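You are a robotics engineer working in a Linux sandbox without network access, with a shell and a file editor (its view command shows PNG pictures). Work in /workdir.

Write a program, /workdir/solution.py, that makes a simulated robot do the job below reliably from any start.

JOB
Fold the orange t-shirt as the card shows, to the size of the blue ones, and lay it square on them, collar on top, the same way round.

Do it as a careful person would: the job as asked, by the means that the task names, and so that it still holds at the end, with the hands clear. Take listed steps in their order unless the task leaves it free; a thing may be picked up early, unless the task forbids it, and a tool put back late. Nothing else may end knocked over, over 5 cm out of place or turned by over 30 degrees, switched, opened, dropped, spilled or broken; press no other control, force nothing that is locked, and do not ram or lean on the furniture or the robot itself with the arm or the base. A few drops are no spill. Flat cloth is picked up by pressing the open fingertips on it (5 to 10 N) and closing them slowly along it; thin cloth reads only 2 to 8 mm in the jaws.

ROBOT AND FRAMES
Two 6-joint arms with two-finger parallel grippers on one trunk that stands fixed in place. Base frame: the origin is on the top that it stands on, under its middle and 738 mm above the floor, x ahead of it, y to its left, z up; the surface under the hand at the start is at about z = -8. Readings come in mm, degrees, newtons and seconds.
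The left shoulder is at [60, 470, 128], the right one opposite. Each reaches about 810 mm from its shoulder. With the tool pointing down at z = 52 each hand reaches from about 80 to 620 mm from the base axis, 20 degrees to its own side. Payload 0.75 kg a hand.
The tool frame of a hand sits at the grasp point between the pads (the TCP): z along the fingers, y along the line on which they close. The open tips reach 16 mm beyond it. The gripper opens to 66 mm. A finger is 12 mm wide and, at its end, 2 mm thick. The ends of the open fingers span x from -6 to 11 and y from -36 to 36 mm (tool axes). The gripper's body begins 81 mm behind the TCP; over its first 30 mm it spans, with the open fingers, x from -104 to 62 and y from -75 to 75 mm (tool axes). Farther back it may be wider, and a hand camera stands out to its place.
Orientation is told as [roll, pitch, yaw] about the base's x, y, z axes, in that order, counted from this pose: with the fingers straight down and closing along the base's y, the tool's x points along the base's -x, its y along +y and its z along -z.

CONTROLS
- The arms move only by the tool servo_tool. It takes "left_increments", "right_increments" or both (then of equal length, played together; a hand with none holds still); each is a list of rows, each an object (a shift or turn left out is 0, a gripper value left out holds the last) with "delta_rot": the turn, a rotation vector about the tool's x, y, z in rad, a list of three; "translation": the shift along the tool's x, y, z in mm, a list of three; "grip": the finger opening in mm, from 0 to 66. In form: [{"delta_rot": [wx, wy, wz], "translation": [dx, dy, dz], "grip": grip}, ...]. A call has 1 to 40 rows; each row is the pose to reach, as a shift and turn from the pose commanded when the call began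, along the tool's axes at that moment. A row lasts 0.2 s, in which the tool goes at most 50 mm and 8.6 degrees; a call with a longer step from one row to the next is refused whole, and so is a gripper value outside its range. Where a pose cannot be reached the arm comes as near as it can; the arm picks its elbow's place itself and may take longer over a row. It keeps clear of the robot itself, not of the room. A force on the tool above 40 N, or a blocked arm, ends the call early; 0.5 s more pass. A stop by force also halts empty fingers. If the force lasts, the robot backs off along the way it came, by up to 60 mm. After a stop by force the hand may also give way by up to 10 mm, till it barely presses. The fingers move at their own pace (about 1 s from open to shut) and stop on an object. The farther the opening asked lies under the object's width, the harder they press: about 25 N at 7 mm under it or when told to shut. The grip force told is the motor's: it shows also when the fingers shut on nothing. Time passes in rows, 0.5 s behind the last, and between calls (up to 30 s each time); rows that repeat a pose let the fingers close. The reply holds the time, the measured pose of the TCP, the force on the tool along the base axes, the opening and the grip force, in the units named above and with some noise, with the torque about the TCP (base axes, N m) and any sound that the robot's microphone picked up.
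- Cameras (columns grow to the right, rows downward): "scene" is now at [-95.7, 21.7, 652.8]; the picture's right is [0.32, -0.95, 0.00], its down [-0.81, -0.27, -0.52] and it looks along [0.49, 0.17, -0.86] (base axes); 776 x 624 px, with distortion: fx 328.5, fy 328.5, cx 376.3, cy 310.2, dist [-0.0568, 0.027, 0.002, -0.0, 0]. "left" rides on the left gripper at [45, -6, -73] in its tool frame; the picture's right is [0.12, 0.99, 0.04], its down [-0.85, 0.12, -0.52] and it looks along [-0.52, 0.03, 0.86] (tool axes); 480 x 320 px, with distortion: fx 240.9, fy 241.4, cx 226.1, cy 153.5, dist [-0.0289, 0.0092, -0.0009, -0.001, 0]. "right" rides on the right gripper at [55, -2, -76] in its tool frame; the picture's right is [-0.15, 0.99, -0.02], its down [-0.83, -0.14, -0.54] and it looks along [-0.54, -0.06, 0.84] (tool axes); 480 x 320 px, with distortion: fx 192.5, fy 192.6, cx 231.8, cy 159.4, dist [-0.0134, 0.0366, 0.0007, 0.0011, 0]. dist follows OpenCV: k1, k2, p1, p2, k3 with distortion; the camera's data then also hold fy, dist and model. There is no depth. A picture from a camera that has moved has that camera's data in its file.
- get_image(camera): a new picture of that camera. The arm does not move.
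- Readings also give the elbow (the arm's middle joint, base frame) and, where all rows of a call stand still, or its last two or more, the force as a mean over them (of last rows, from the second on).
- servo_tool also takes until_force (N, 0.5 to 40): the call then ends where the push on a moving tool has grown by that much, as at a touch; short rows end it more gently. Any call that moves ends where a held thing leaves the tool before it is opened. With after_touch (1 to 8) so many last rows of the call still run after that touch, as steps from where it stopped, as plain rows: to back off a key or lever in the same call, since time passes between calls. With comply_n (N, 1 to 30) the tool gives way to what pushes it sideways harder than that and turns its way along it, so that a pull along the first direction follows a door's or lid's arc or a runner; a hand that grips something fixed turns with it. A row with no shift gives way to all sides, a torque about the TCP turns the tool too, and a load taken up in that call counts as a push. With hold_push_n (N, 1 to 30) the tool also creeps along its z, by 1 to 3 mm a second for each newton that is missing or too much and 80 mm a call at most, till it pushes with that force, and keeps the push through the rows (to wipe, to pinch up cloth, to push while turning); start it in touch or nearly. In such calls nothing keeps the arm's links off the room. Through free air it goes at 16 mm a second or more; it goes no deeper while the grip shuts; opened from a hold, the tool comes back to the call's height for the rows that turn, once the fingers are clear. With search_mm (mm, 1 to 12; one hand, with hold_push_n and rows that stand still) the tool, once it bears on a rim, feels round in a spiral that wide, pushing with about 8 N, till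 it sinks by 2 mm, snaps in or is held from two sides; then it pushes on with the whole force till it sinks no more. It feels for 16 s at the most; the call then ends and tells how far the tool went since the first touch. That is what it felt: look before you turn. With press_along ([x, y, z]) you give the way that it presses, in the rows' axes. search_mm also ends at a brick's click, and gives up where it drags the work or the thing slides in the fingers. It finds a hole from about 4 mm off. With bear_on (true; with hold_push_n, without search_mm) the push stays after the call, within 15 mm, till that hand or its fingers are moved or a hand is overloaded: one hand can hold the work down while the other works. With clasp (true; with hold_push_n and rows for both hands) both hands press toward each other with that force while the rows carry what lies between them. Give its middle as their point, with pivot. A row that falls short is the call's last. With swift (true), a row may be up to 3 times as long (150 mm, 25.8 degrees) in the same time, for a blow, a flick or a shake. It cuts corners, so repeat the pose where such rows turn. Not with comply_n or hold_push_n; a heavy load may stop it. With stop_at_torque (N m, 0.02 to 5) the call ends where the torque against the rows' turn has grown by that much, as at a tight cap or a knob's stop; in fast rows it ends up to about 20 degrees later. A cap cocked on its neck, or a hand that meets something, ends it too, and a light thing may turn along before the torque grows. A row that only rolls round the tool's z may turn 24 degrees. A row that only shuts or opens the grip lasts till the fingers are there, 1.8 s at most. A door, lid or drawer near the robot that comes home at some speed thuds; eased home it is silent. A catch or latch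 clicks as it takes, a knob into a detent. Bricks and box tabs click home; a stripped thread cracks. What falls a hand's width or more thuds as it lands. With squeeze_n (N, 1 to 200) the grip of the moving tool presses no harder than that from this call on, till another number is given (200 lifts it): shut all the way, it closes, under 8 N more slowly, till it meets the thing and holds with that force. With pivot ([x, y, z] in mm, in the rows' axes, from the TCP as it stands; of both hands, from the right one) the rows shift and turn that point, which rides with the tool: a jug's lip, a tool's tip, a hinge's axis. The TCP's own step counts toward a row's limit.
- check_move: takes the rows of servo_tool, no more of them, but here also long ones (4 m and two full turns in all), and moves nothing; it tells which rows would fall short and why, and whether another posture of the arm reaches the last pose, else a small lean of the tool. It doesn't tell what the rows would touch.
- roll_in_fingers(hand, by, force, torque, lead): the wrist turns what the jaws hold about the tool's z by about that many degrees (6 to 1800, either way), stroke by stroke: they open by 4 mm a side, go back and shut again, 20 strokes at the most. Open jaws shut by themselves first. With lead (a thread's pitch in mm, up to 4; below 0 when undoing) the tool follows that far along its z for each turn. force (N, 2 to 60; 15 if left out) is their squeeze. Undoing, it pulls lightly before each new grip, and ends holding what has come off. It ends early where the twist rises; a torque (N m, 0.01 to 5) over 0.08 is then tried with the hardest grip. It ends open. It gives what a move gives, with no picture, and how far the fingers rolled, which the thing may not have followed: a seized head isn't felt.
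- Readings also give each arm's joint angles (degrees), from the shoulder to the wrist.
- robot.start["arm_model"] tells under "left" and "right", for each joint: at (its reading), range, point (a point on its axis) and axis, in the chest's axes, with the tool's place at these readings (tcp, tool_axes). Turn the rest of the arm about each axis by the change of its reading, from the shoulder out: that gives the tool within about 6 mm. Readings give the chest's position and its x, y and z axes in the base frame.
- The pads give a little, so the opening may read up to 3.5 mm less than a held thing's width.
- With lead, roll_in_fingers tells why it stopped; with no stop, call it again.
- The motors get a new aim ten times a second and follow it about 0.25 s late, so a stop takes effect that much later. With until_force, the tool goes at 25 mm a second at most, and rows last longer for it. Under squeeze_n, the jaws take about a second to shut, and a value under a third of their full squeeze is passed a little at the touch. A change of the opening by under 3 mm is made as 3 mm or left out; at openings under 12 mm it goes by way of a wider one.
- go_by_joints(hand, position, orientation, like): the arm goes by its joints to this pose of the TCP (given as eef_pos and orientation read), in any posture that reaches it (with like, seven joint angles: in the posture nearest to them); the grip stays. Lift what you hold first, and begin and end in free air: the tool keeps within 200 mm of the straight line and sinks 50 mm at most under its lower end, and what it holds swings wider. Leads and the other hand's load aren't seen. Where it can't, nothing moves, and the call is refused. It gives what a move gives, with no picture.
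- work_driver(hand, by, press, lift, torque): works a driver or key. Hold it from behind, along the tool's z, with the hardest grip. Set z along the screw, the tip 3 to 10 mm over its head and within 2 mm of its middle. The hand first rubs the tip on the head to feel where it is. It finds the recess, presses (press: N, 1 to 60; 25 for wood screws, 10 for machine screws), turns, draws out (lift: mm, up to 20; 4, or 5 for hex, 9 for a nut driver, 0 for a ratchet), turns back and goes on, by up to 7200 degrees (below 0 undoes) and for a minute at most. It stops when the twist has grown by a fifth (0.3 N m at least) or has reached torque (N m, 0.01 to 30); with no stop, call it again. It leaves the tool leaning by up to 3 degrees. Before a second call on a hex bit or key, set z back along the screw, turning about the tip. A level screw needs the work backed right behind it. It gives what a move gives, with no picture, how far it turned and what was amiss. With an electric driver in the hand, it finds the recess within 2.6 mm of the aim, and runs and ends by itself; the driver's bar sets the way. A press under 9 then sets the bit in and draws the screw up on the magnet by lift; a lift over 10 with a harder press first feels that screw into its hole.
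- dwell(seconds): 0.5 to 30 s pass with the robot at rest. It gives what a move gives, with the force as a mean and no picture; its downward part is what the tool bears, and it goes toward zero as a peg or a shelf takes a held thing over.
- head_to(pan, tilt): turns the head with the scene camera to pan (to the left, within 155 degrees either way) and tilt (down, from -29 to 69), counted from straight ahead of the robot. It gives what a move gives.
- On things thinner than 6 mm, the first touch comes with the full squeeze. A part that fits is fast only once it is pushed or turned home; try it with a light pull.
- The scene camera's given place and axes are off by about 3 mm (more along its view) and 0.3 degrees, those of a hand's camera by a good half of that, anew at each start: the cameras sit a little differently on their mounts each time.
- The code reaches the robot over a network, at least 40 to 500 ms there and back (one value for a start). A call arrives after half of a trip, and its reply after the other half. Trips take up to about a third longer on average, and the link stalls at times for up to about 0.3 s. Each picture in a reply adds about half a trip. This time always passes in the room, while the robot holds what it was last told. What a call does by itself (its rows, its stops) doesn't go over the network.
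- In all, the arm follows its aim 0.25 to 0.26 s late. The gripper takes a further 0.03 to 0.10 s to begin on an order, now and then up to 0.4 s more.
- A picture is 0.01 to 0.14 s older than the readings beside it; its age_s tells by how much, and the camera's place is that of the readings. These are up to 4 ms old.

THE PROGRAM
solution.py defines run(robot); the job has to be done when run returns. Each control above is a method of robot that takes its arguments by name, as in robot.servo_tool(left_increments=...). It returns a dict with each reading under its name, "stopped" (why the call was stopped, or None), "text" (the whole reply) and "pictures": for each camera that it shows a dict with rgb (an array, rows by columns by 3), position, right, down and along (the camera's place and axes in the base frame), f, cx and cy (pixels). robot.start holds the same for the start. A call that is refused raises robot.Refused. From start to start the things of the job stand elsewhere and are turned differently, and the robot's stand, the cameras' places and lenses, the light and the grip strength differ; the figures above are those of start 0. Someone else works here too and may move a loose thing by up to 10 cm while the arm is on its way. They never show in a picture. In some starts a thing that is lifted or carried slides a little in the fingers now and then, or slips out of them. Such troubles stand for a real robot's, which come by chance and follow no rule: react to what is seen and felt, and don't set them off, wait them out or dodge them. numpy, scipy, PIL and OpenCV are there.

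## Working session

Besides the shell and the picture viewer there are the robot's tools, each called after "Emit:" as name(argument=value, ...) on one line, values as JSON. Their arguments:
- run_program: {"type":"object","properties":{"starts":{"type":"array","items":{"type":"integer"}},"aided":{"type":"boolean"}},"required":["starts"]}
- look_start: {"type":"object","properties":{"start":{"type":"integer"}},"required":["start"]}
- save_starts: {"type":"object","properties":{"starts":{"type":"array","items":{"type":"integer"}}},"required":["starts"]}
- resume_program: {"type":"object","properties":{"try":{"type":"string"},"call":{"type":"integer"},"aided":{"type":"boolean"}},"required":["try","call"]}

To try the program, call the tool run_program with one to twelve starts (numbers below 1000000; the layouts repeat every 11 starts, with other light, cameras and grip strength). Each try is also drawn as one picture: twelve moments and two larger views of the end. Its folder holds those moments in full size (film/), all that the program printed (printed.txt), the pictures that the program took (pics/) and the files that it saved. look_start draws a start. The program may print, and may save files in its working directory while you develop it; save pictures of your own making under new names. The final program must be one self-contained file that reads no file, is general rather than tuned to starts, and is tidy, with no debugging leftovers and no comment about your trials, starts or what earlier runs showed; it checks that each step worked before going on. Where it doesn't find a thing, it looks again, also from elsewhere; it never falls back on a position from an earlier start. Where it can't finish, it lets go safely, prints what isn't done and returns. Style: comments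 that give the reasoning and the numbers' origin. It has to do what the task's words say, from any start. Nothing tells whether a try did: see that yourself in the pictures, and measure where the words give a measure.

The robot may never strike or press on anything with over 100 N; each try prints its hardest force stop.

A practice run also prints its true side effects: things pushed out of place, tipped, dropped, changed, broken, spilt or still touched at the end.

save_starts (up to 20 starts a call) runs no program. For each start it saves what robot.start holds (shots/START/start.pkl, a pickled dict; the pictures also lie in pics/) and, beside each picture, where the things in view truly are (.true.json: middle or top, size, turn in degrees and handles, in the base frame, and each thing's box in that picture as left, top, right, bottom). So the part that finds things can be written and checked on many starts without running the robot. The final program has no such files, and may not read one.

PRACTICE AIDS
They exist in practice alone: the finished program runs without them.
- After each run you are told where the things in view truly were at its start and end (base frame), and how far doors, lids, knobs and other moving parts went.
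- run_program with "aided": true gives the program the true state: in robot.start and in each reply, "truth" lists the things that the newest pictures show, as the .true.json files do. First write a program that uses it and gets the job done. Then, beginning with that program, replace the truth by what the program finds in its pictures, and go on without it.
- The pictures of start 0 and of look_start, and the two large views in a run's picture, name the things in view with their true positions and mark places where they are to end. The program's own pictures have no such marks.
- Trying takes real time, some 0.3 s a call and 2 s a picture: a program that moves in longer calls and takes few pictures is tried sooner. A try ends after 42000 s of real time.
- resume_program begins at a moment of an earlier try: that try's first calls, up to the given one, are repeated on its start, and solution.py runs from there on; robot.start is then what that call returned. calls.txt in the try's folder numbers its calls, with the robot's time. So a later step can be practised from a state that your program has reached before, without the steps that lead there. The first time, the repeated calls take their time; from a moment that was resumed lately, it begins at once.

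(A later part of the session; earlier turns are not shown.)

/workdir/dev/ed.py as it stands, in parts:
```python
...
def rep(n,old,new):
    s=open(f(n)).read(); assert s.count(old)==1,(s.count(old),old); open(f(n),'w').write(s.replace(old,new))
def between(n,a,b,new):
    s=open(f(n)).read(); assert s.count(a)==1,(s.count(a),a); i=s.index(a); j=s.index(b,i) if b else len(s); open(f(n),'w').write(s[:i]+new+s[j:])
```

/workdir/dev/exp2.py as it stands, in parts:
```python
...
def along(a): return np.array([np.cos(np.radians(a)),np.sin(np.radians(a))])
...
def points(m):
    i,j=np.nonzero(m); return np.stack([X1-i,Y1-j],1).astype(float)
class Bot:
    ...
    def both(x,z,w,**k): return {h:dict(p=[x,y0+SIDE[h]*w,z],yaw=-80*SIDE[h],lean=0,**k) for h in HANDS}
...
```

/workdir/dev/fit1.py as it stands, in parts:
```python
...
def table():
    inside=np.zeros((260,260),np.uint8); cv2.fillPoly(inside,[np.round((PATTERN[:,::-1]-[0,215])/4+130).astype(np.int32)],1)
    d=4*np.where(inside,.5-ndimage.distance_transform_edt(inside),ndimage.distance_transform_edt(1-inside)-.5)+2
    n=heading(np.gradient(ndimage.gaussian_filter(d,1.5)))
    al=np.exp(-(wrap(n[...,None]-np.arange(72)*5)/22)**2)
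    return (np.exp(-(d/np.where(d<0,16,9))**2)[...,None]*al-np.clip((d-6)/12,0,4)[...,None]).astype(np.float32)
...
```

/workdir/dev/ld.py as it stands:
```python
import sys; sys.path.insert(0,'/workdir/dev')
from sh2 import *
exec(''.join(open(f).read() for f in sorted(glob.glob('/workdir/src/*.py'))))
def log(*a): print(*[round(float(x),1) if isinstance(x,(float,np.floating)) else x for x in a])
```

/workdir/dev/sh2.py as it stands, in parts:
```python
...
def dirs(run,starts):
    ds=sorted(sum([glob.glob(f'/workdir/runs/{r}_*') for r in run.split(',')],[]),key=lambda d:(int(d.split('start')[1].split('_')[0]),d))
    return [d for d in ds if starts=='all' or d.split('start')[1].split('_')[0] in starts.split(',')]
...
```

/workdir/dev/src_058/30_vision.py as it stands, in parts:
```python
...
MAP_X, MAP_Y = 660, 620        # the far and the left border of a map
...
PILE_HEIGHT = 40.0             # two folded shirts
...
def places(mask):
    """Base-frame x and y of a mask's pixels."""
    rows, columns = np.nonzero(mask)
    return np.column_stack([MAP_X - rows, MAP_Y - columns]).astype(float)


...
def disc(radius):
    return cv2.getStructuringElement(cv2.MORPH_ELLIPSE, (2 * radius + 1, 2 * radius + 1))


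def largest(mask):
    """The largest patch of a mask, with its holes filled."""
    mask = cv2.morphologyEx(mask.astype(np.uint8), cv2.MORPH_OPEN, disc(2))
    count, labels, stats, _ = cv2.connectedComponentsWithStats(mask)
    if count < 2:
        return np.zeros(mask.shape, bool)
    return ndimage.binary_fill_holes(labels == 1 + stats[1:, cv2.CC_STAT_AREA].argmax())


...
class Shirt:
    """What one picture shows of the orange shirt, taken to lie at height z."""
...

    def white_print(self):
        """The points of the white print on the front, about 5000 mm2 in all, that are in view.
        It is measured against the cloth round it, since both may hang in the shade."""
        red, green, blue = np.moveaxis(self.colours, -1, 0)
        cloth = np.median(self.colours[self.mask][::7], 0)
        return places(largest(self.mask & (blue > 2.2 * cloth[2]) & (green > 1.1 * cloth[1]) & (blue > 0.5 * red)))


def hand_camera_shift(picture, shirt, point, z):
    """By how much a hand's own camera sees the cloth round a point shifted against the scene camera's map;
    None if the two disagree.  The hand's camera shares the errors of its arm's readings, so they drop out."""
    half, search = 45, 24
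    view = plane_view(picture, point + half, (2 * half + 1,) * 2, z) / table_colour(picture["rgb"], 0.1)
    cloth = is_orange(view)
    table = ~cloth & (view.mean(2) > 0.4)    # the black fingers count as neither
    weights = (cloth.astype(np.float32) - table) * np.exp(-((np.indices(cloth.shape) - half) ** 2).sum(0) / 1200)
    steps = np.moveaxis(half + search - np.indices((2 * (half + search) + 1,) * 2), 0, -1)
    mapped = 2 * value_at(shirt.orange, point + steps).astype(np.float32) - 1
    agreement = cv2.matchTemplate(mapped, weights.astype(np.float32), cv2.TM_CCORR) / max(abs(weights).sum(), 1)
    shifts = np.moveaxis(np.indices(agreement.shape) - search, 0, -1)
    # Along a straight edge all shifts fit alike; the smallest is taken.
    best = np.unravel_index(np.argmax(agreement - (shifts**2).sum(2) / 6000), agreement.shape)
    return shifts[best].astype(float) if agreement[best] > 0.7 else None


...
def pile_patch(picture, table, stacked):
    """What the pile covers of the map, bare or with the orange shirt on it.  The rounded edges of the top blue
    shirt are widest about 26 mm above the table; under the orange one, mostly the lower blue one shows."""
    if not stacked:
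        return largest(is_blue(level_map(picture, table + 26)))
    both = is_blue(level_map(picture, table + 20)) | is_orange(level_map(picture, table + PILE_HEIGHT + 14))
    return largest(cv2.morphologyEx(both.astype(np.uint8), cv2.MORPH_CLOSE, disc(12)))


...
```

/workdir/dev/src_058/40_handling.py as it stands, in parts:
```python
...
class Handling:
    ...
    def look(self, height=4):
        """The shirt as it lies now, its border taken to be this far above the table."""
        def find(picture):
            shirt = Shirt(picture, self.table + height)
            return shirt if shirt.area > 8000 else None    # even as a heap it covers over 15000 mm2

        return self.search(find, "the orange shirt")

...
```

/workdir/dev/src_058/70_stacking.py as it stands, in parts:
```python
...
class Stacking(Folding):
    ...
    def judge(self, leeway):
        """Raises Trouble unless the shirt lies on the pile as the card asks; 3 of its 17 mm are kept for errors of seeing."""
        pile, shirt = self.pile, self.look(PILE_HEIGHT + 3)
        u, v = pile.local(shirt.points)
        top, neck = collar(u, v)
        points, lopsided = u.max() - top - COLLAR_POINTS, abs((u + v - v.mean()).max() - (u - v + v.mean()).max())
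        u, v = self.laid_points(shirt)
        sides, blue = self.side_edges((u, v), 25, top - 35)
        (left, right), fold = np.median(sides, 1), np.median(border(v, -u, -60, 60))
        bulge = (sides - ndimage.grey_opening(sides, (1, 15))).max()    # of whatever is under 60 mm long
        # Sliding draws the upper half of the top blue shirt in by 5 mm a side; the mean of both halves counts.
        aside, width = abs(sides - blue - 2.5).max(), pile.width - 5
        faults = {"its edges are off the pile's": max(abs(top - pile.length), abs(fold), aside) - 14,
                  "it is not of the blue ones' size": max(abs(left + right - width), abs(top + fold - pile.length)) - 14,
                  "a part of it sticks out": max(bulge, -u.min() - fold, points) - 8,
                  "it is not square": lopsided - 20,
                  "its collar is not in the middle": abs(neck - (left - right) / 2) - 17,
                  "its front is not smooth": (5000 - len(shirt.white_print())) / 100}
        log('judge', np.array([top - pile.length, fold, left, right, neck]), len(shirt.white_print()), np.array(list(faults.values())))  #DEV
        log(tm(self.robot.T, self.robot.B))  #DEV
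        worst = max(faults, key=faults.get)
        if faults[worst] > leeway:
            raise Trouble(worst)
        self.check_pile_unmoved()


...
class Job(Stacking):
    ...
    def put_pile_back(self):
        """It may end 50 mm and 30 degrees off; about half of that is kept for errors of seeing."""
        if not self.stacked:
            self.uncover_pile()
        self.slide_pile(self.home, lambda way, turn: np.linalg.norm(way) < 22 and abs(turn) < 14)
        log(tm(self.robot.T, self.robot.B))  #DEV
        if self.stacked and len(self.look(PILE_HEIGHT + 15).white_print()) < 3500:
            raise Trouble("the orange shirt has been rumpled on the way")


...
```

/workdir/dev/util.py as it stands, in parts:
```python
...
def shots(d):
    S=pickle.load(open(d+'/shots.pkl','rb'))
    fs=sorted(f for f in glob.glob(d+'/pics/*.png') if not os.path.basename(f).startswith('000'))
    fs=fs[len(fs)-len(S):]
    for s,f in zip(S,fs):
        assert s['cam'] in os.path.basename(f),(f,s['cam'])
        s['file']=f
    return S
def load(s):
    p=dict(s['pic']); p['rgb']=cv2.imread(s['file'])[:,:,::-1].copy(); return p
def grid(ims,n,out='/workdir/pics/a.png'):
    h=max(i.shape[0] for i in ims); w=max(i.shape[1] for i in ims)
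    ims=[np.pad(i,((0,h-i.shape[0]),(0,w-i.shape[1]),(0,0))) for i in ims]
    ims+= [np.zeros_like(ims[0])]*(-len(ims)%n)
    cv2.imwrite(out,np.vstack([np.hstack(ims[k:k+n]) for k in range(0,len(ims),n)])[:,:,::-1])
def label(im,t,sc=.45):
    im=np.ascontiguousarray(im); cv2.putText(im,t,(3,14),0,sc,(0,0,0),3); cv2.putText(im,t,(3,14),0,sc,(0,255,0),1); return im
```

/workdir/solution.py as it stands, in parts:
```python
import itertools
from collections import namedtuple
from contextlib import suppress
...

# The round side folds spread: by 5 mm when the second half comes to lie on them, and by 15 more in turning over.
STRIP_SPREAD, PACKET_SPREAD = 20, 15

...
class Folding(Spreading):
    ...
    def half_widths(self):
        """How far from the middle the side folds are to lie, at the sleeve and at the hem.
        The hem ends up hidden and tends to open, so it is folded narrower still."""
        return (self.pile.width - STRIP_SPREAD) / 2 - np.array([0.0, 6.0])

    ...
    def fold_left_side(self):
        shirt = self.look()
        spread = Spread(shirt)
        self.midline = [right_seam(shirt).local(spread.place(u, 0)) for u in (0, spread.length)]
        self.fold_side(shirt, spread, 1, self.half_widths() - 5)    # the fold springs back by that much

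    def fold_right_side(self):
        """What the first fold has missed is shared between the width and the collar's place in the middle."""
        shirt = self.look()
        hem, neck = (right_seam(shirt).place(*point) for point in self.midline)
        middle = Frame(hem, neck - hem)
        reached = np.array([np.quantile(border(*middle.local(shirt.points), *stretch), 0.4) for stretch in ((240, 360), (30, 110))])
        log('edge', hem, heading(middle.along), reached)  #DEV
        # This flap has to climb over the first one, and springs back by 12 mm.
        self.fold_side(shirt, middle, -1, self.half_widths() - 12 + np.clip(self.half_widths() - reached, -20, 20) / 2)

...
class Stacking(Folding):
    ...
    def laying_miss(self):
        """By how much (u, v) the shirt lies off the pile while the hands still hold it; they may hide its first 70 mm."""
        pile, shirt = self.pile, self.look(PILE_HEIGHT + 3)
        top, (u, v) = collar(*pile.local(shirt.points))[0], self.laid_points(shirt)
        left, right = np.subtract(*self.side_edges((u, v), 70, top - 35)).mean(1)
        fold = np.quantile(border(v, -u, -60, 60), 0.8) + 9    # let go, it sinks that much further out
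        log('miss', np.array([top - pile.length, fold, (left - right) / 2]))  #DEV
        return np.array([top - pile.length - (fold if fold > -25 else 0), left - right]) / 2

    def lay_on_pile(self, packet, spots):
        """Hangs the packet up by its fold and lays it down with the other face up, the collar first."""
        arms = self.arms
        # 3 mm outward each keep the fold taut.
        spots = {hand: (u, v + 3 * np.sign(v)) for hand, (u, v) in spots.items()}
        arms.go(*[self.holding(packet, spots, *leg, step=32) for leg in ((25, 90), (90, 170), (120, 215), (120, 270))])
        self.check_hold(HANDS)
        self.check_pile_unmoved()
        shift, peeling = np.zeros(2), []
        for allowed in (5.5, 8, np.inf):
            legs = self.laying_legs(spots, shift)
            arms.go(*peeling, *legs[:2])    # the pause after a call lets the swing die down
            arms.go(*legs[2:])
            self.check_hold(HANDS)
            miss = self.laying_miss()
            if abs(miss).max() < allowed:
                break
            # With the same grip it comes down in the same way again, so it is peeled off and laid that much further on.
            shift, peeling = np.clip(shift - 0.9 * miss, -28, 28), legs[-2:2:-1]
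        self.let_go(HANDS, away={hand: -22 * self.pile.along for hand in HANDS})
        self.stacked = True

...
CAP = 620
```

```bash
cd /workdir && ls runs/058_start77 && head -c 1500 runs/058_start77/calls.txt && ls runs/058_start77/pics | tail -5 && cat runs/058_start77/printed.txt && cat dev/sh2.py && cat dev/fin.py
```

```text
calls.txt
film
film.png
log.txt
pics
printed.txt
shots.pkl
solution.py
1 1.2 s go_by_joints
2 2.5 s go_by_joints
3 4.0 s head_to
4 4.2 s get_image
5 7.1 s servo_tool
6 8.3 s servo_tool
7 9.2 s servo_tool
8 10.1 s servo_tool
9 13.0 s servo_tool
10 13.2 s get_image
11 13.7 s get_image
12 18.0 s servo_tool
13 18.2 s get_image
14 19.7 s servo_tool
15 20.8 s servo_tool
16 21.8 s servo_tool
17 22.9 s servo_tool
18 24.0 s servo_tool
19 25.3 s servo_tool
20 29.0 s servo_tool
21 29.2 s get_image
22 29.7 s get_image
23 30.1 s get_image
24 35.5 s servo_tool
25 39.8 s servo_tool
26 41.5 s servo_tool
27 44.5 s servo_tool
28 44.7 s get_image
29 48.6 s servo_tool
30 48.8 s get_image
31 50.9 s servo_tool
32 55.2 s servo_tool
33 60.5 s servo_tool
34 60.7 s get_image
35 64.0 s servo_tool
36 64.2 s get_image
37 65.8 s servo_tool
38 69.7 s servo_tool
39 72.3 s servo_tool
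40 77.7 s servo_tool
41 77.8 s get_image
42 81.2 s servo_tool
43 81.4 s get_image
44 83.0 s servo_tool
45 91.8 s servo_tool
46 94.1 s servo_tool
47 95.1 s servo_tool
48 96.0 s servo_tool
49 99.1 s servo_tool
50 100.8 s servo_tool
51 103.9 s servo_tool
52 104.0 s get_image
53 108.3 s servo_tool
54 108.4 s get_image
55 108.7 s get_image
56 110.2 s servo_tool
57 111.1 s servo_tool
58 114.3 s servo_tool
59 117.4 s servo_tool
60 118.4 s servo_tool
61 118.5 s get_image
62 120.7 s servo_tool
63 124.2 s servo_tool
64 125.9 s servo_tool
65 128.4 s servo_tool
66 128.5 s get_image
67 131.9 s servo_tool
68 132.1 s get_image
69 132.3 s get_image
70 133.9 s servo_tool
71 137.1 s servo_tool
72 140.0 s servo_tool
376_scene.png
384_scene.json
384_scene.png
385_scene.json
385_scene.png
Not done: the pile is not back in its place as it should be: the orange shirt has been rumpled on the way.
# usage: sh2.py RUN starts res ncol selector   selector: python expr on (S, k, s) list -> indexes
import sys; sys.path.insert(0,'/workdir/dev')
import os
if os.path.exists("/workdir/pics/a.png"): os.remove("/workdir/pics/a.png")
from util import *
def dirs(run,starts):
    ds=sorted(sum([glob.glob(f'/workdir/runs/{r}_*') for r in run.split(',')],[]),key=lambda d:(int(d.split('start')[1].split('_')[0]),d))
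    return [d for d in ds if starts=='all' or d.split('start')[1].split('_')[0] in starts.split(',')]
def air(s): return any(v[2]>60 and v[-1]<1 for v in s['st'].values())
def tile(d,s,res,half=(280,280),cen=None,dz=4):
    p=load(s)
    if s['cam']!='scene':
        k=2*half[1]/res/480; im=cv2.resize(p['rgb'],None,fx=k,fy=k,interpolation=cv2.INTER_AREA)
    elif air(s) and s.get('snap'):
        c=project(p,np.mean([v[:3]-[0,0,min(v[2]/2,130)] for v in s['st'].values() if v[-1]<1],0)); r=int(half[1]*.62)
        im=cv2.resize(cv2.getRectSubPix(p['rgb'],(2*r,int(2*r*half[0]/half[1])),(float(c[0]),float(c[1]))),(int(2*half[1]/res),int(2*half[0]/res)),interpolation=cv2.INTER_CUBIC)
    else:
        c=cen if cen is not None else (np.array(s['T']['centre']) if s.get('T') else s.get('cen',(320,0)))
        if half[0]>=270: c=(320,c[1])
        im=topdown(p,s.get('z',-5)+dz,c[0]-half[0],c[0]+half[0],c[1]-half[1],c[1]+half[1],res); f=lambda q:(int((c[1]+half[1]-q[1])/res),int((c[0]+half[0]-q[0])/res))
        if s.get('T'):
            for q,col in zip(s['T']['own_corners']+[s['T']['neck']],[(255,0,0)]*2+[(0,200,0)]*2+[(0,0,255)]): cv2.circle(im,f(q),2,col,-1)
        for m in s.get('marks',[]):
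            cv2.polylines(im,[np.array([f(q) for q in m],np.int32)],False,(0,255,255),1)
    return label(im,d.split('start')[1]+f" #{s.get('n','')} "+s['tag'][-18:]+(f" t{s['T']['top_z']-s['z']:.0f}" if s.get('T') else ''),.4)
# judged (accepted) state and end state, raw scene crops
exec(open('/workdir/dev/ld.py').read())
ims=[]
for d in dirs(sys.argv[1],sys.argv[2]):
    S=[s for s in shots(d) if s['cam']=='scene']
    if not any('put_pile_back' in s['tag'] for s in S[-2:]): continue
    j=[s for s in S if s['tag'].endswith('judge.search')][-1]
    for s in (j,S[-1]):
        p=load(s); c=at(Shirt(p,s['z']+45).points.mean(0),s['z']+35); q=project(p,c); r=int(165*p['f']/((c-p['position'])@p['along']))
        im=cv2.resize(cv2.getRectSubPix(p['rgb'],(2*r,2*r),(float(q[0]),float(q[1]))),(250,250),interpolation=cv2.INTER_CUBIC)
        ims.append(label(im,d.split('start')[1]+f" #{s['n']}",.45))
grid(ims,int(sys.argv[3]))
```

```bash
cd /workdir && cat > dev/wp.py <<'E'
exec(open('/workdir/dev/ld.py').read())
ims=[]
for d in dirs(sys.argv[1],sys.argv[2]):
    S=[s for s in shots(d) if s['cam']=='scene']
    if not any('put_pile_back' in s['tag'] for s in S[-2:]): continue
    s=S[-1]; p=load(s); sh=Shirt(p,s['z']+55); w=sh.white_print(); print(d[-11:],len(w))
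    c=sh.points.mean(0); r0,c0=int(MAP_X-c[0]),int(MAP_Y-c[1])
    im=np.clip(sh.colours*200,0,255).astype(np.uint8); im2=im.copy()
    im2[~sh.mask]//=2; im2[(MAP_X-w[:,0]).astype(int),(MAP_Y-w[:,1]).astype(int)]=(0,255,0)
    f=lambda a: cv2.getRectSubPix(a,(300,300),(c0,r0))
    ims+= [label(f(im),d[-2:],.4),f(im2)]
grid(ims,4)
E
python3 dev/wp.py 056,058 60,77,76,72
```

```text
058_start72 5779
058_start76 5080
058_start77 0
```

View /workdir/pics/a.png

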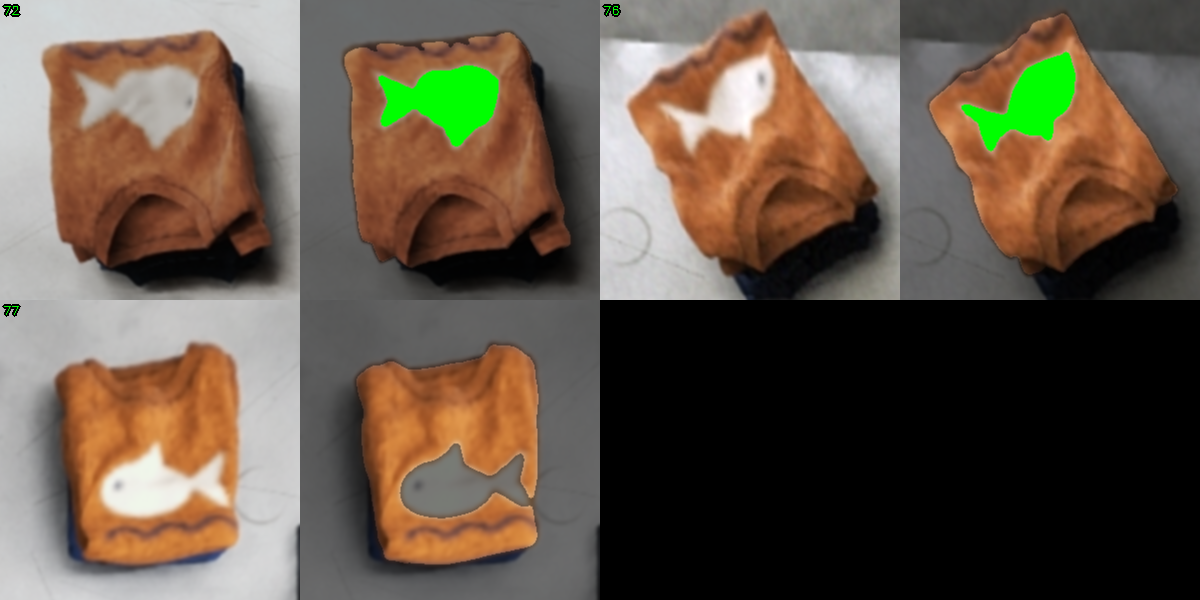

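```bash
cd /workdir && cat dev/ed.py && diff -r src dev/src_058 && echo same; grep -h -E '^(miss|judge|size|ROUND|RETRY)' runs/058_start7[0-9]/log.txt | cut -c1-150 | head -120
```

```text
import glob
def f(n): return glob.glob(f'/workdir/src/{n}_*.py')[0]
def rep(n,old,new):
    s=open(f(n)).read(); assert s.count(old)==1,(s.count(old),old); open(f(n),'w').write(s.replace(old,new))
def between(n,a,b,new):
    s=open(f(n)).read(); assert s.count(a)==1,(s.count(a),a); i=s.index(a); j=s.index(b,i) if b else len(s); open(f(n),'w').write(s[:i]+new+s[j:])
same
ROUND 0 12.70 0.00
size [327.   14.2] 4.32 w 154.50 l 425.81 beyond 10.64
size [457.6  26.1] 15.83 w 176.72 l 208.43 beyond 17.00
RETRY it is folded to 177 by 208 mm, with 17 mm sticking out
ROUND 1 288.30 0.00
size [331.6  17.6] -1.09 w 166.08 l 431.38 beyond 4.11
size [464.3  17.2] 1.83 w 178.20 l 205.25 beyond 9.14
RETRY it is folded to 178 by 205 mm, with 9 mm sticking out
ROUND 2 490.80 0.00
ROUND 0 18.50 0.00
size [324.3  -5.1] -3.00 w 170.39 l 432.41 beyond 9.78
RETRY it is folded to 170 by 432 mm, with 10 mm sticking out
ROUND 1 329.30 0.00
ROUND 0 13.40 0.00
size [323.2  19.2] 3.49 w 157.44 l 431.84 beyond 10.49
size [462.   25.8] 8.49 w 178.35 l 197.36 beyond 5.36
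RETRY it is folded to 178 by 197 mm, with 5 mm sticking out
ROUND 1 262.00 0.00
size [311.4  29.3] 6.88 w 169.31 l 437.00 beyond 4.97
size [446.   43.1] 7.19 w 172.66 l 214.56 beyond 8.05
size [ 359. -182.] 3.54 w 174.94 l 212.35 beyond 6.05
miss [-0.4 -2.8  5.7]
miss [-2.1 -2.1  1.5]
judge [ 0.4 -8.  93.4 93.7 -6. ] 5971 [ -4.5  -0.2  -3.7  -4.1 -11.1  -9.7]
ROUND 0 15.20 0.00
size [321.7  30.1] 3.78 w 159.91 l 438.37 beyond 8.90
size [461.7  35.3] 6.56 w 174.32 l 197.33 beyond 5.52
size [269.8 184.3] 174.91 w 172.61 l 218.91 beyond 4.83
miss [ -4.7 -72.7   0.6]
judge [-6.9 11.4 89.6 91.7 -2. ] 6221 [ -2.6  -6.8  -3.6 -16.8 -16.1 -12.2]
ROUND 0 13.20 0.00
size [321.2  13.1] 7.64 w 158.53 l 430.87 beyond 5.73
size [463.6  26.3] 8.38 w 165.27 l 217.14 beyond 4.91
size [282.6 190.1] 173.70 w 165.31 l 228.26 beyond 3.61
miss [ 1.9 -5.   7.5]
miss [ 2.9 -5.8 -1.3]
judge [ 1.9 -2.  87.  92.  -2. ] 5341 [ -8.5  -9.   -2.  -18.8 -16.5  -3.4]
ROUND 0 13.40 0.00
size [330.6  10.6] 2.76 w 166.34 l 427.34 beyond 3.01
size [464.2  14.2] 5.57 w 168.06 l 211.69 beyond 4.16
size [ 370.8 -175.5] 4.42 w 172.64 l 210.84 beyond 2.64
miss [ 3.7 -6.1 -1.5]
judge [  4.7 -10.1  89.6  93.3 -10. ] 6173 [ -3.9  -6.9  -3.6 -17.9  -8.8 -11.7]
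ROUND 0 13.90 0.00
size [323.5   7. ] 1.00 w 167.08 l 418.81 beyond 4.84
size [449.9   1.8] -0.78 w 161.05 l 207.88 beyond 12.61
size [ 364.8 -182.7] 1.67 w 169.66 l 209.52 beyond 8.42
miss [ 5.1 -8.7 -2.5]
miss [ 4.1 -4.1  0.3]
judge [  5.6  -9.3  98.3 101.7  -2. ] 5352 [  3.5   8.2  -5.6  -8.6 -16.7  -3.5]
RETRY it is not of the blue ones' size
ROUND 1 293.80 0.00
size [320.7  -4.5] -4.09 w 161.59 l 434.75 beyond 5.48
size [453.7 -14.6] -0.28 w 168.02 l 206.92 beyond 3.69
size [ 360.9 -183.4] 4.22 w 169.65 l 210.18 beyond 4.18
miss [ 4.7 -8.6 -8.5]
miss [-0.3 -4.5  0.8]
judge [  0.7 -11.8  90.   83.4  -2. ] 5536 [ -2.2  -2.9  -3.5  -4.8 -11.7  -5.4]
ROUND 0 13.00 0.00
size [317.8  -6. ] -2.13 w 165.22 l 427.12 beyond 6.55
size [446.9 -15.9] 5.40 w 181.08 l 194.77 beyond 3.57
RETRY it is folded to 181 by 195 mm, with 4 mm sticking out
ROUND 1 272.30 0.00
size [334.1   2.8] 0.25 w 151.01 l 422.16 beyond 4.16
size [469.4  -1.4] -0.50 w 156.52 l 203.76 beyond 4.07
size [275.3 192.7] 167.20 w 162.05 l 213.27 beyond 1.71
miss [-18.7  -1.6  -1.6]
miss [ -8.7 -81.8   3.8]
judge [-7.2 -3.3 86.7 81.2  6. ] 5807 [ -2.5  -3.5  -5.  -11.  -13.8  -8.1]
ROUND 0 13.60 0.00
size [319.8   3.3] 3.96 w 163.97 l 432.59 beyond 8.47
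size [452.3  11.1] 5.81 w 170.16 l 201.10 beyond 4.14
size [281.6 180.1] 167.17 w 175.17 l 212.06 beyond 7.97
miss [ -9.  -83.7   0.4]
judge [-8.5 10.6 85.7 88.9 14. ] 6496 [ -3.4 -11.9  -5.3  -7.4  -1.4 -15. ]
ROUND 0 15.70 0.00
size [313.9  19.6] 5.88 w 157.81 l 417.62 beyond 8.50
size [437.   26.8] 4.76 w 166.67 l 208.28 beyond 4.69
size [ 364.2 -183.8] 6.07 w 170.22 l 206.11 beyond 5.20
miss [ 15.5 -14.4  -5.7]
miss [ 9.5 -0.2  8.7]
miss [10.   4.2  1. ]
judge [ 10.6  -9.9 107.8 107.3 -10. ] 5170 [25.5 28.  -2.5 -7.8 -6.8 -1.7]
RETRY it is not of the blue ones' size
ROUND 1 294.00 0.00
size [318.7   5.5] 0.84 w 157.06 l 429.44 beyond 8.59
size [441.9   3.6] 3.84 w 171.25 l 204.05 beyond 1.66
size [ 363.1 -184.9] 3.27 w 176.46 l 202.24 beyond 3.38
miss [ 7.8 -5.4 -1.3]
miss [ 4.8  0.6 -1.1]
judge [  7.3 -12.7  93.8  93.2   2. ] 4857 [  4.5  -0.1   6.3  -6.7 -15.3   1.4]
RETRY a part of it sticks out
ROUND 2 612.00 0.56
```

```bash
cd /workdir && cat dev/cr.py; for d in runs/05[4-8]_start*; do grep -A1 '^judge' $d/log.txt | tr '\n' ' ' | sed -E "s/judge/\n${d#runs/}/g; s/--//g; s/ +/ /g; s/hem.*top/top/" ; done | sed -E 's/\] [0-9]+ \[[^]]*\]/]/' | cut -c1-230
```

```text
exec(open('/workdir/dev/ld.py').read())
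np.set_printoptions(precision=0,suppress=True,linewidth=200)
for d in dirs(sys.argv[1],'all'):
    S=[s for s in shots(d) if s['cam']=='scene']
    if not any('put_pile_back' in s['tag'] for s in S[-2:]): continue
    k=max(i for i,s in enumerate(S) if s['tag'].endswith('judge.search'))
    P=[s for s in S[:k] if 'see_pile' in s['tag']]; pile=find_pile(load(P[-1]),S[k]['z']); h=heading(pile.along)
    L=open(d+'/log.txt').read().split('\njudge')[-1].split('\n'); H=[float(l.split()[-3]) for l in L if l.startswith('pile')]
    out=[]
    for s,a in ((S[k],h),(S[-1],H[-1]-wrap(H[0]-h))):
        F=Frame(s['B']['centre'][:2],toward(a)); c=np.array(F.local(np.array(s['T']['corners'])[:,:2])); b=np.array(F.local(np.array(s['B']['corners'])[:,:2]))
        out+=[np.array(F.local(np.array(s['T']['centre'][:2]))),'nk',np.array(F.local(np.array(s['T']['neck'][:2]))),'sp',round(np.sort(c[0])[:2].mean()),round(np.sort(b[0])[:2].mean()),'|']
    print(d[-2:],round(h),L[0].split(']')[0].split('[')[1].split()[:2],*out,[l.split()[2] for l in L if l.startswith('push')])

054_start34 [ -6.9 -3.1 77.3 93.2 -10. ] B[(-5,-68),(5,68),(209,76),(215,-76)] O[(4,-82),(9,67),(185,80),(196,-102)] neck(202,-24) top48 
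054_start35 [ 12.1 -6.4 80.1 92.3 -10. ] B[(-3,68),(3,-68),(196,-91),(201,91)] O[(19,-73),(20,82),(203,79),(205,-95)] neck(221,-11) top51 
054_start36 [ 7.8 -6.6 90.2 83. 10. ] B[(-2,68),(2,-68),(195,-90),(201,90)] O[(16,83),(22,-72),(212,98),(213,-79)] neck(219,18) top46 
054_start40 [-8.9 12.2 85.4 99.8 -6. ] B[(-7,68),(7,-68),(202,-78),(222,78)] O[(-14,-76),(2,80),(195,82),(215,-56)] neck(202,-2) top55 
054_start43 [-0.4 12.9 83.5 87.8 -2. ] B[(-1,-67),(1,67),(197,-90),(202,90)] O[(3,-86),(3,75),(211,-92),(211,64)] neck(211,-5) top50 
054_start44 [ 5.7 6.1 80.1 89.9 -2. ] B[(-1,-69),(1,69),(191,-90),(203,90)] O[(3,75),(6,-73),(164,88),(217,-92)] neck(210,-7) top58 
054_start45 [12.3 1.6 84.6 79.2 -2. ] B[(0,-69),(0,69),(193,-91),(202,91)] O[(-1,74),(3,-71),(197,92),(213,-69)] neck(223,9) top51 
055_start38 [ 5.8 5.1 94.9 84.4 -2. ] B[(-1,68),(1,-68),(191,-90),(203,90)] O[(17,95),(20,-73),(203,97),(217,-83)] neck(217,-3) top55 
055_start46 [ 15.3 -8.1 75.5 96.7 -18. ] B[(-3,68),(3,-68),(195,-90),(201,90)] O[(16,-76),(19,78),(212,-101),(230,56)] neck(223,-23) top49 
055_start47 [-3. -2.6 87.9 94. -2. ] B[(-5,67),(5,-67),(201,-78),(221,78)] O[(3,80),(21,-66),(187,99),(190,-88)] neck(206,14) top47 
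055_start48 [10.5 1.9 89.4 86.1 18. ] B[(-1,-69),(1,69),(191,-90),(203,90)] O[(6,80),(10,-86),(213,-63),(221,77)] neck(214,25) top51 
055_start49 [-1.9 28.7 97.1 84.6 10. ] B[(-2,67),(2,-67),(191,-91),(203,91)] O[(-3,82),(-1,-72),(172,106),(193,-78)] neck(207,14) top59 
055_start50 [ 9.7 6.4 96.6 76.6 6. ] B[(0,-68),(0,68),(197,-91),(204,91)] O[(10,-74),(14,81),(208,98),(212,-64)] neck(221,11) top55 
055_start51 [ 2.2 -3. 96.5 81.9 18. ] B[(-2,68),(2,-68),(198,-91),(203,91)] O[(3,72),(10,-84),(196,97),(210,-70)] neck(209,19) top47 
055_start53 [-1.7 1.4 86.2 79.6 -2. ] B[(-4,67),(4,-67),(195,-90),(200,90)] O[(0,75),(6,-78),(205,78),(209,-72)] neck(209,-1) top45 
055_start55 [-1.8 16.9 82.5 83.7 2. ] B[(0,-69),(0,69),(191,-90),(203,90)] O[(-8,82),(4,-65),(187,91),(200,-79)] neck(209,9) top53 
056_start57 [ 6. -16.6 96.1 91. -10. ] B[(-3,69),(3,-69),(194,-91),(200,91)] O[(18,85),(20,-86),(204,-99),(225,81)] neck(216,-7) top50 
056_start58 [-0.6 -1. 82.6 86.9 -2. ] B[(-2,69),(2,-69),(196,-90),(203,90)] O[(13,-80),(13,81),(195,-95),(212,73)] neck(214,4) top47 
056_start59 [ 2.1 -1.2 91.5 89. -2. ] B[(-1,-68),(1,68),(190,-91),(200,91)] O[(1,63),(9,-89),(189,95),(202,-73)] neck(203,52) top55 
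056_start60 [ 0.5 4.6 84.5 78.3 -6. ] B[(-1,67),(1,-67),(190,-90),(203,90)] O[(8,-57),(19,88),(207,-90),(213,76)] neck(211,-11) top50 
056_start61 [ -6.1 10.4 90.5 93.8 -10. ] B[(0,-67),(0,67),(197,-91),(203,91)] O[(7,-82),(17,96),(186,-102),(197,81)] neck(204,-15) top56 
056_start63 [ 6.3 -10.5 87.6 91.7 -6. ] B[(-2,-68),(2,68),(186,-90),(203,90)] O[(9,-80),(14,75),(207,87),(211,-98)] neck(208,-6) top48 
056_start64 [ 0.5 -6.4 90.2 88.4 6. ] B[(-3,68),(3,-68),(194,-90),(200,90)] O[(9,82),(18,-88),(199,88),(216,-81)] neck(211,13) top47 
056_start65 [ 2.7 2.9 95.2 85. 10. ] B[(-3,68),(3,-68),(200,-78),(221,78)] O[(9,-79),(11,90),(186,110),(214,-71)] neck(211,28) top46 
056_start66 [-3.2 13. 85.6 94.4 -2. ] B[(0,-69),(0,69),(189,-89),(202,89)] O[(-5,-85),(-4,74),(181,93),(201,-76)] neck(206,-1) top51 
056_start68 [ 2.3 -0. 89. 85.6 -2. ] B[(-2,67),(2,-67),(196,-90),(200,90)] O[(23,-68),(31,88),(200,-82),(211,81)] neck(210,6) top65 
057_start65 [ 0.9 0.1 86. 87.5 2. ] B[(-4,68),(4,-68),(201,-78),(221,78)] O[(10,81),(23,-69),(192,106),(217,-72)] neck(213,23) top48 
058_start69 [-4.6 -0.4 88.3 85. -2. ] B[(-1,68),(1,-68),(196,-90),(202,90)] O[(14,85),(16,-71),(198,-86),(205,91)] neck(210,3) top48 
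058_start72 [ 0.4 -8. 93.4 93.7 -6. ] B[(-1,69),(1,-69),(195,-91),(204,91)] O[(10,-93),(15,81),(210,-98),(211,102)] neck(215,-1) top47 
058_start73 [-6.9 11.4 89.6 91.7 -2. ] B[(-3,68),(3,-68),(196,-90),(201,90)] O[(-1,74),(0,-87),(183,82),(184,-93)] neck(200,3) top50 
058_start74 [ 1.9 -2. 87. 92. -2. ] B[(0,-67),(0,67),(189,-90),(202,90)] O[(5,-78),(10,80),(187,99),(191,-95)] neck(204,2) top48 
058_start75 [ 4.7 -10.1 89.6 93.3 -10. ] B[(-3,68),(3,-68),(194,-90),(199,90)] O[(13,75),(17,-88),(190,103),(202,-96)] neck(213,-16) top43 
058_start76 [ 5.6 -9.3 98.3 101.7 -2. ] B[(-2,-68),(2,68),(195,-91),(201,91)] O[(13,88),(16,-92),(191,104),(215,-73)] neck(206,28) top48 
058_start77 [-7.2 -3.3 86.7 81.2 6. ] B[(0,-69),(0,69),(192,-91),(202,91)] O[(3,74),(10,-74),(201,94),(203,-83)] neck(203,8) top44 
058_start78 [-8.5 10.6 85.7 88.9 14. ] B[(0,-69),(0,69),(192,-90),(202,90)] O[(-5,70),(0,-85),(189,88),(201,-79)] neck(199,21) top52 
058_start79 [ 10.6 -9.9 107.8 107.3 -10. ] B[(-7,69),(7,-69),(200,-79),(220,79)] O[(10,87),(11,-73),(185,-121),(219,114)] neck(208,6) top47 
058_start80 [ 5.1 -5.5 87.3 79.8 -2. ] B[(-1,68),(1,-68),(196,-90),(203,90)] O[(15,-63),(26,90),(210,-76),(214,88)] neck(218,0) top50 
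```

```bash
cd /workdir && python3 - <<'E'
exec(open('/workdir/dev/ed.py').read())
between(30,'    def white_print(self):','\n\ndef hand_camera_shift','''    def white_print(self, bridge=0):
        """The points of the white print on the front, about 5000 mm2 in all, that are in view.  It is measured against
        the cloth round it, since both may hang in the shade.  On a folded shirt its tail may come up to the edge,
        where a bridge of this radius parts it from the white table."""
        red, green, blue = np.moveaxis(self.colours, -1, 0)
        cloth = np.median(self.colours[self.mask][::7], 0)
        white = (blue > 2.2 * cloth[2]) & (green > 1.1 * cloth[1]) & (blue > 0.5 * red)
        return places(largest(white & largest(bridged(self.mask, bridge))))
''')
rep(30,'''def largest(mask):''','''def bridged(mask, radius):
    return cv2.morphologyEx(mask.astype(np.uint8), cv2.MORPH_CLOSE, disc(radius))


def largest(mask):''')
rep(30,'''    return largest(cv2.morphologyEx(both.astype(np.uint8), cv2.MORPH_CLOSE, disc(12)))''','''    return largest(bridged(both, 12))''')
rep(70,'''(5000 - len(shirt.white_print())) / 100}''','''(5000 - len(shirt.white_print(bridge=12))) / 100}''')
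rep(70,'''neck]), len(shirt.white_print()), np''','''neck]), len(shirt.white_print(12)), np''')
rep(70,'''len(self.look(PILE_HEIGHT + 15).white_print()) < 3500''','''len(self.look(PILE_HEIGHT + 15).white_print(bridge=12)) < 3500''')
E
sed -i 's/w=sh.white_print()/w=sh.white_print(12)/' dev/wp.py; python3 dev/wp.py 054,055,056,058 all | tr '\n' ' '; ls runs/058_start72/film; python3 - <<'E'
import cv2,glob,numpy as np
for d in ['058_start72','056_start68']:
    print([(f.split('/')[-1],cv2.imread(f).shape) for f in sorted(glob.glob(f'/workdir/runs/{d}/film/*'))[-3:]])
E
```

```text
054_start35 5119 054_start43 5278 054_start45 5129 055_start51 5747 055_start53 5052 056_start58 5107 056_start59 5084 056_start63 5010 056_start64 5418 056_start65 5797 056_start66 4835 058_start69 5068 058_start72 5779 058_start73 5993 058_start74 5135 058_start75 5528 058_start76 5080 058_start77 5647 058_start78 6095 00_0s.png
01_63s.png
02_157s.png
03_239s.png
04_294s.png
05_376s.png
06_467s.png
07_505s.png
08_533s.png
09_552s.png
10_569s.png
11_585s.png
[('09_552s.png', (400, 640, 3)), ('10_569s.png', (400, 640, 3)), ('11_585s.png', (400, 640, 3))]
[('09_818s.png', (400, 640, 3)), ('10_874s.png', (400, 640, 3)), ('11_931s.png', (400, 640, 3))]
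```

View /workdir/runs/058_start72/film.png

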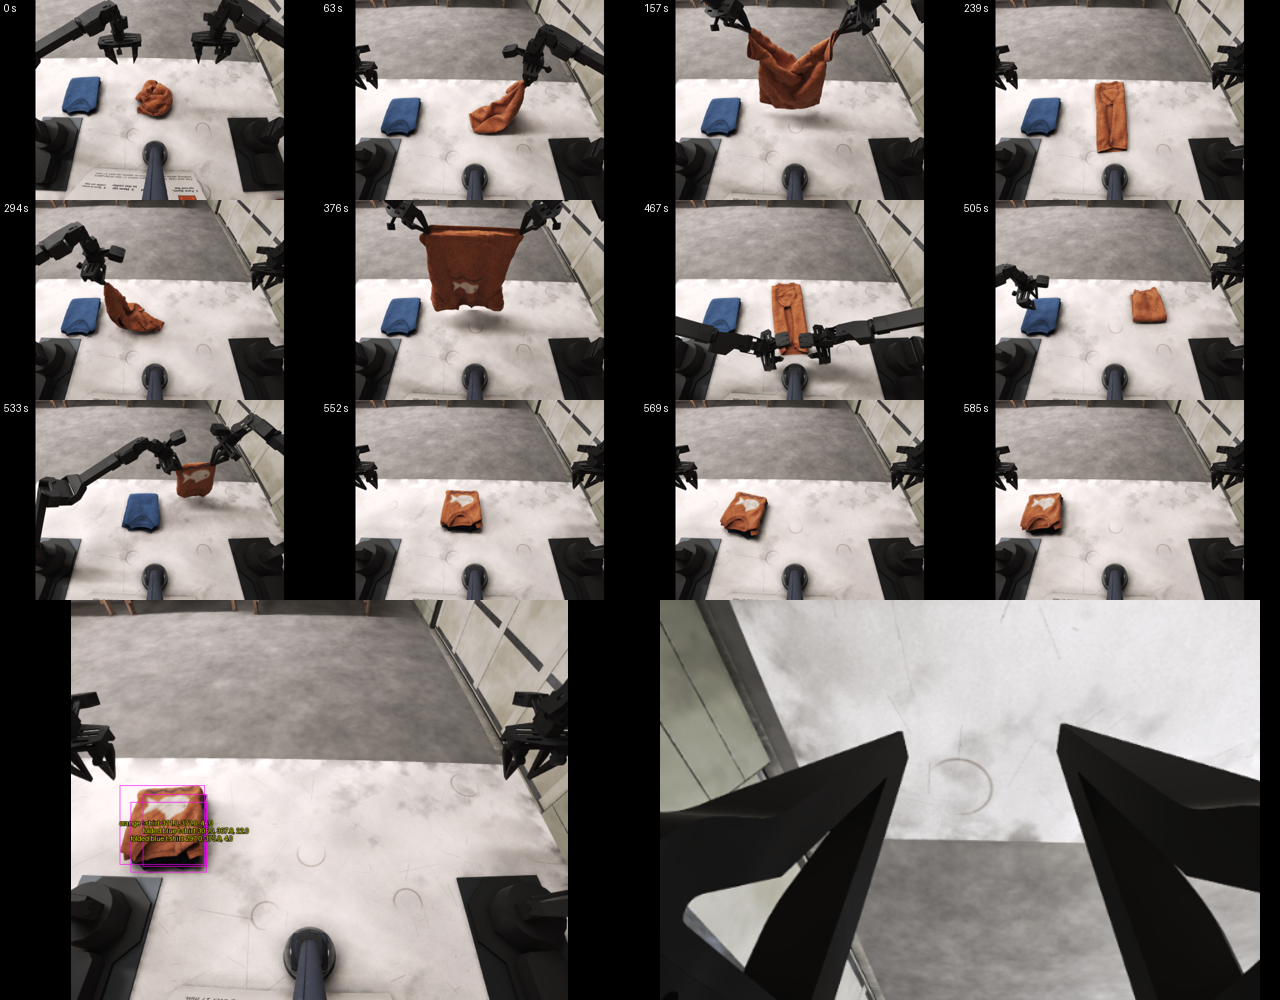

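```bash
cd /workdir && grep -c bridged src/30_vision.py && python3 - <<'E'
exec(open('/workdir/dev/ed.py').read())
rep(60,'''# The round side folds spread: by 5 mm when the second half comes to lie on them, and by 15 more in turning over.
STRIP_SPREAD, PACKET_SPREAD = 20, 15''','''# The round side folds spread: by 8 mm when the second half comes to lie on them, and by 14 more in turning over.
STRIP_SPREAD, PACKET_SPREAD = 22, 14''')
rep(60,'self.half_widths() - 5)    # the fold','self.half_widths() - 6)    # the fold')
rep(60,'springs back by 12 mm.','springs back by 13 mm.')
rep(60,'self.half_widths() - 12 + np.clip','self.half_widths() - 13 + np.clip')
rep(70,'''        return np.array([top - pile.length - (fold if fold > -25 else 0), left - right]) / 2''',
'''        along = (top - pile.length - fold) / 2 if fold > -25 else 0.8 * (top - pile.length)
        return np.array([along, (left - right) / 2])''')
rep(70,'''        shift, peeling = np.zeros(2), []
        for allowed in (5.5, 8, np.inf):''','''        shift, peeling = np.array([5 * self.pile.along[0], 0]), []    # the soft arms fall 5 mm short in x
        for allowed in (6.5, 9, np.inf):''')
rep(10,'import itertools\n','''"""Folds the orange t-shirt as the card shows and lays it square on the blue ones.

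The card's steps: 1 face down, spread flat; 2 sides and sleeves in; 3 hem up to
the collar; 4 turn it over, collar on top.  Each is checked in a picture of the
scene camera, and each grip by the opening of the jaws.  The pile is slid out of
the way for the work and is back in its place at the end.
"""

import itertools
''')
E
cat > dev/final.sh <<'E'
#!/bin/sh
cd /workdir && python3 - <<'P'
import glob,re
parts=[''.join(l for l in open(f) if '#DEV' not in l).strip('\n') for f in sorted(glob.glob('src/*.py'))]
open('solution.py','w').write('\n\n\n'.join(parts)+'\n')
P
python3 -m py_compile solution.py && wc solution.py && ! grep -nE 'log\(|truth|\.snap|\.mark|\.note|CAP|open\(' solution.py
E
sh dev/final.sh; awk 'length>130' solution.py | cut -c1-200; python3 -m pyflakes solution.py 2>&1 | head; tail -62 solution.py
```

```text
3
 1588 10961 84799 solution.py
            lag = np.clip(lag + [0.6, 0.6, 1] * (aim - self.arms.measured(hand))[:3], [-12, -12, -2 if index else 4], [12, 12, 20])
        self.arms.go({hand: changed(self.arms.aim[hand], by=at(-aims[-1][4:6], 15))}, {hand: changed(self.arms.aim[hand], by=at(-aims[-1][4:6], 90))})
                                           (self.lay_by_shoulders, shoulders, [sorted(shoulders[:2], key=lambda point: -point[1])])):
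                share, up = (reach + radius) / (2 * radius - 20), 0.9 * np.interp(reach, (-radius, 0, radius - 20), (0, radius - 10, 0))
        reached = np.array([np.quantile(border(*middle.local(shirt.points), *stretch), 0.4) for stretch in ((240, 360), (30, 110))])
            points = {hand: strip.place(u + 26 - spot[0], spot[1] + 4 * SIDE[hand] + aside * u / end) for hand, spot in spots.items()}
        return [np.array([border(u, side * v, low, high) for side in (1, -1)]) for u, v in (laid, self.pile.local(self.pile.points))]
python3.13: No module named pyflakes
                  "it is not square": lopsided - 20,
                  "its collar is not in the middle": abs(neck - (left - right) / 2) - 17,
                  "its front is not smooth": (5000 - len(shirt.white_print(bridge=12))) / 100}
        worst = max(faults, key=faults.get)
        if faults[worst] > leeway:
            raise Trouble(worst)
        self.check_pile_unmoved()


# ---------------------------------------------------------------------------
# The job.  Cloth falls differently each time, so a shirt that has not come out
# neatly is taken up and folded again.
# ---------------------------------------------------------------------------

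LAST_ROUND = 1900    # s; a round takes about 330, and the first one to begin after this is the last


class Job(Stacking):
    def fold_and_stack(self):
        """Returns why the shirt does not lie neatly on the pile in the end, or None if it does."""
        for number in itertools.count():
            time = self.arms.reply["time_s"]
            last = time > LAST_ROUND or number > 15
            leeway = np.clip((time - 500) / 200, 0, 8)    # from the card's 17 mm to the 25 that still count as neat
            try:
                if number:
                    self.uncover_pile()
                self.clear_table()
                self.spread_out()
                self.fold(leeway + 30 * last)
                self.swap_places()
                self.lay_on_pile(*self.attempt(self.take_packet, leeway + 30 * last, tries=2))
                self.judge(leeway)
                return None
            except (Trouble, self.robot.Refused) as trouble:
                self.recover()
                if last:
                    return str(trouble)

    def put_pile_back(self):
        """It may end 50 mm and 30 degrees off; about half of that is kept for errors of seeing."""
        if not self.stacked:
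            self.uncover_pile()
        self.slide_pile(self.home, lambda way, turn: np.linalg.norm(way) < 22 and abs(turn) < 14)
        if self.stacked and len(self.look(PILE_HEIGHT + 15).white_print(bridge=12)) < 3500:
            raise Trouble("the orange shirt has been rumpled on the way")


def run(robot):
    job = Job(robot)
    undone = "the orange shirt is not folded"
    try:
        job.attempt(job.survey)
        why = job.fold_and_stack()
        if why:
            print(f"Not done: the orange shirt does not lie neatly on the pile: {why}.")
        undone = "the pile is not back in its place as it should be"
        job.put_pile_back()
    except (Trouble, robot.Refused) as trouble:
        with suppress(Trouble, robot.Refused):
            job.recover()
        print(f"Not done: {undone}: {trouble}.")
```

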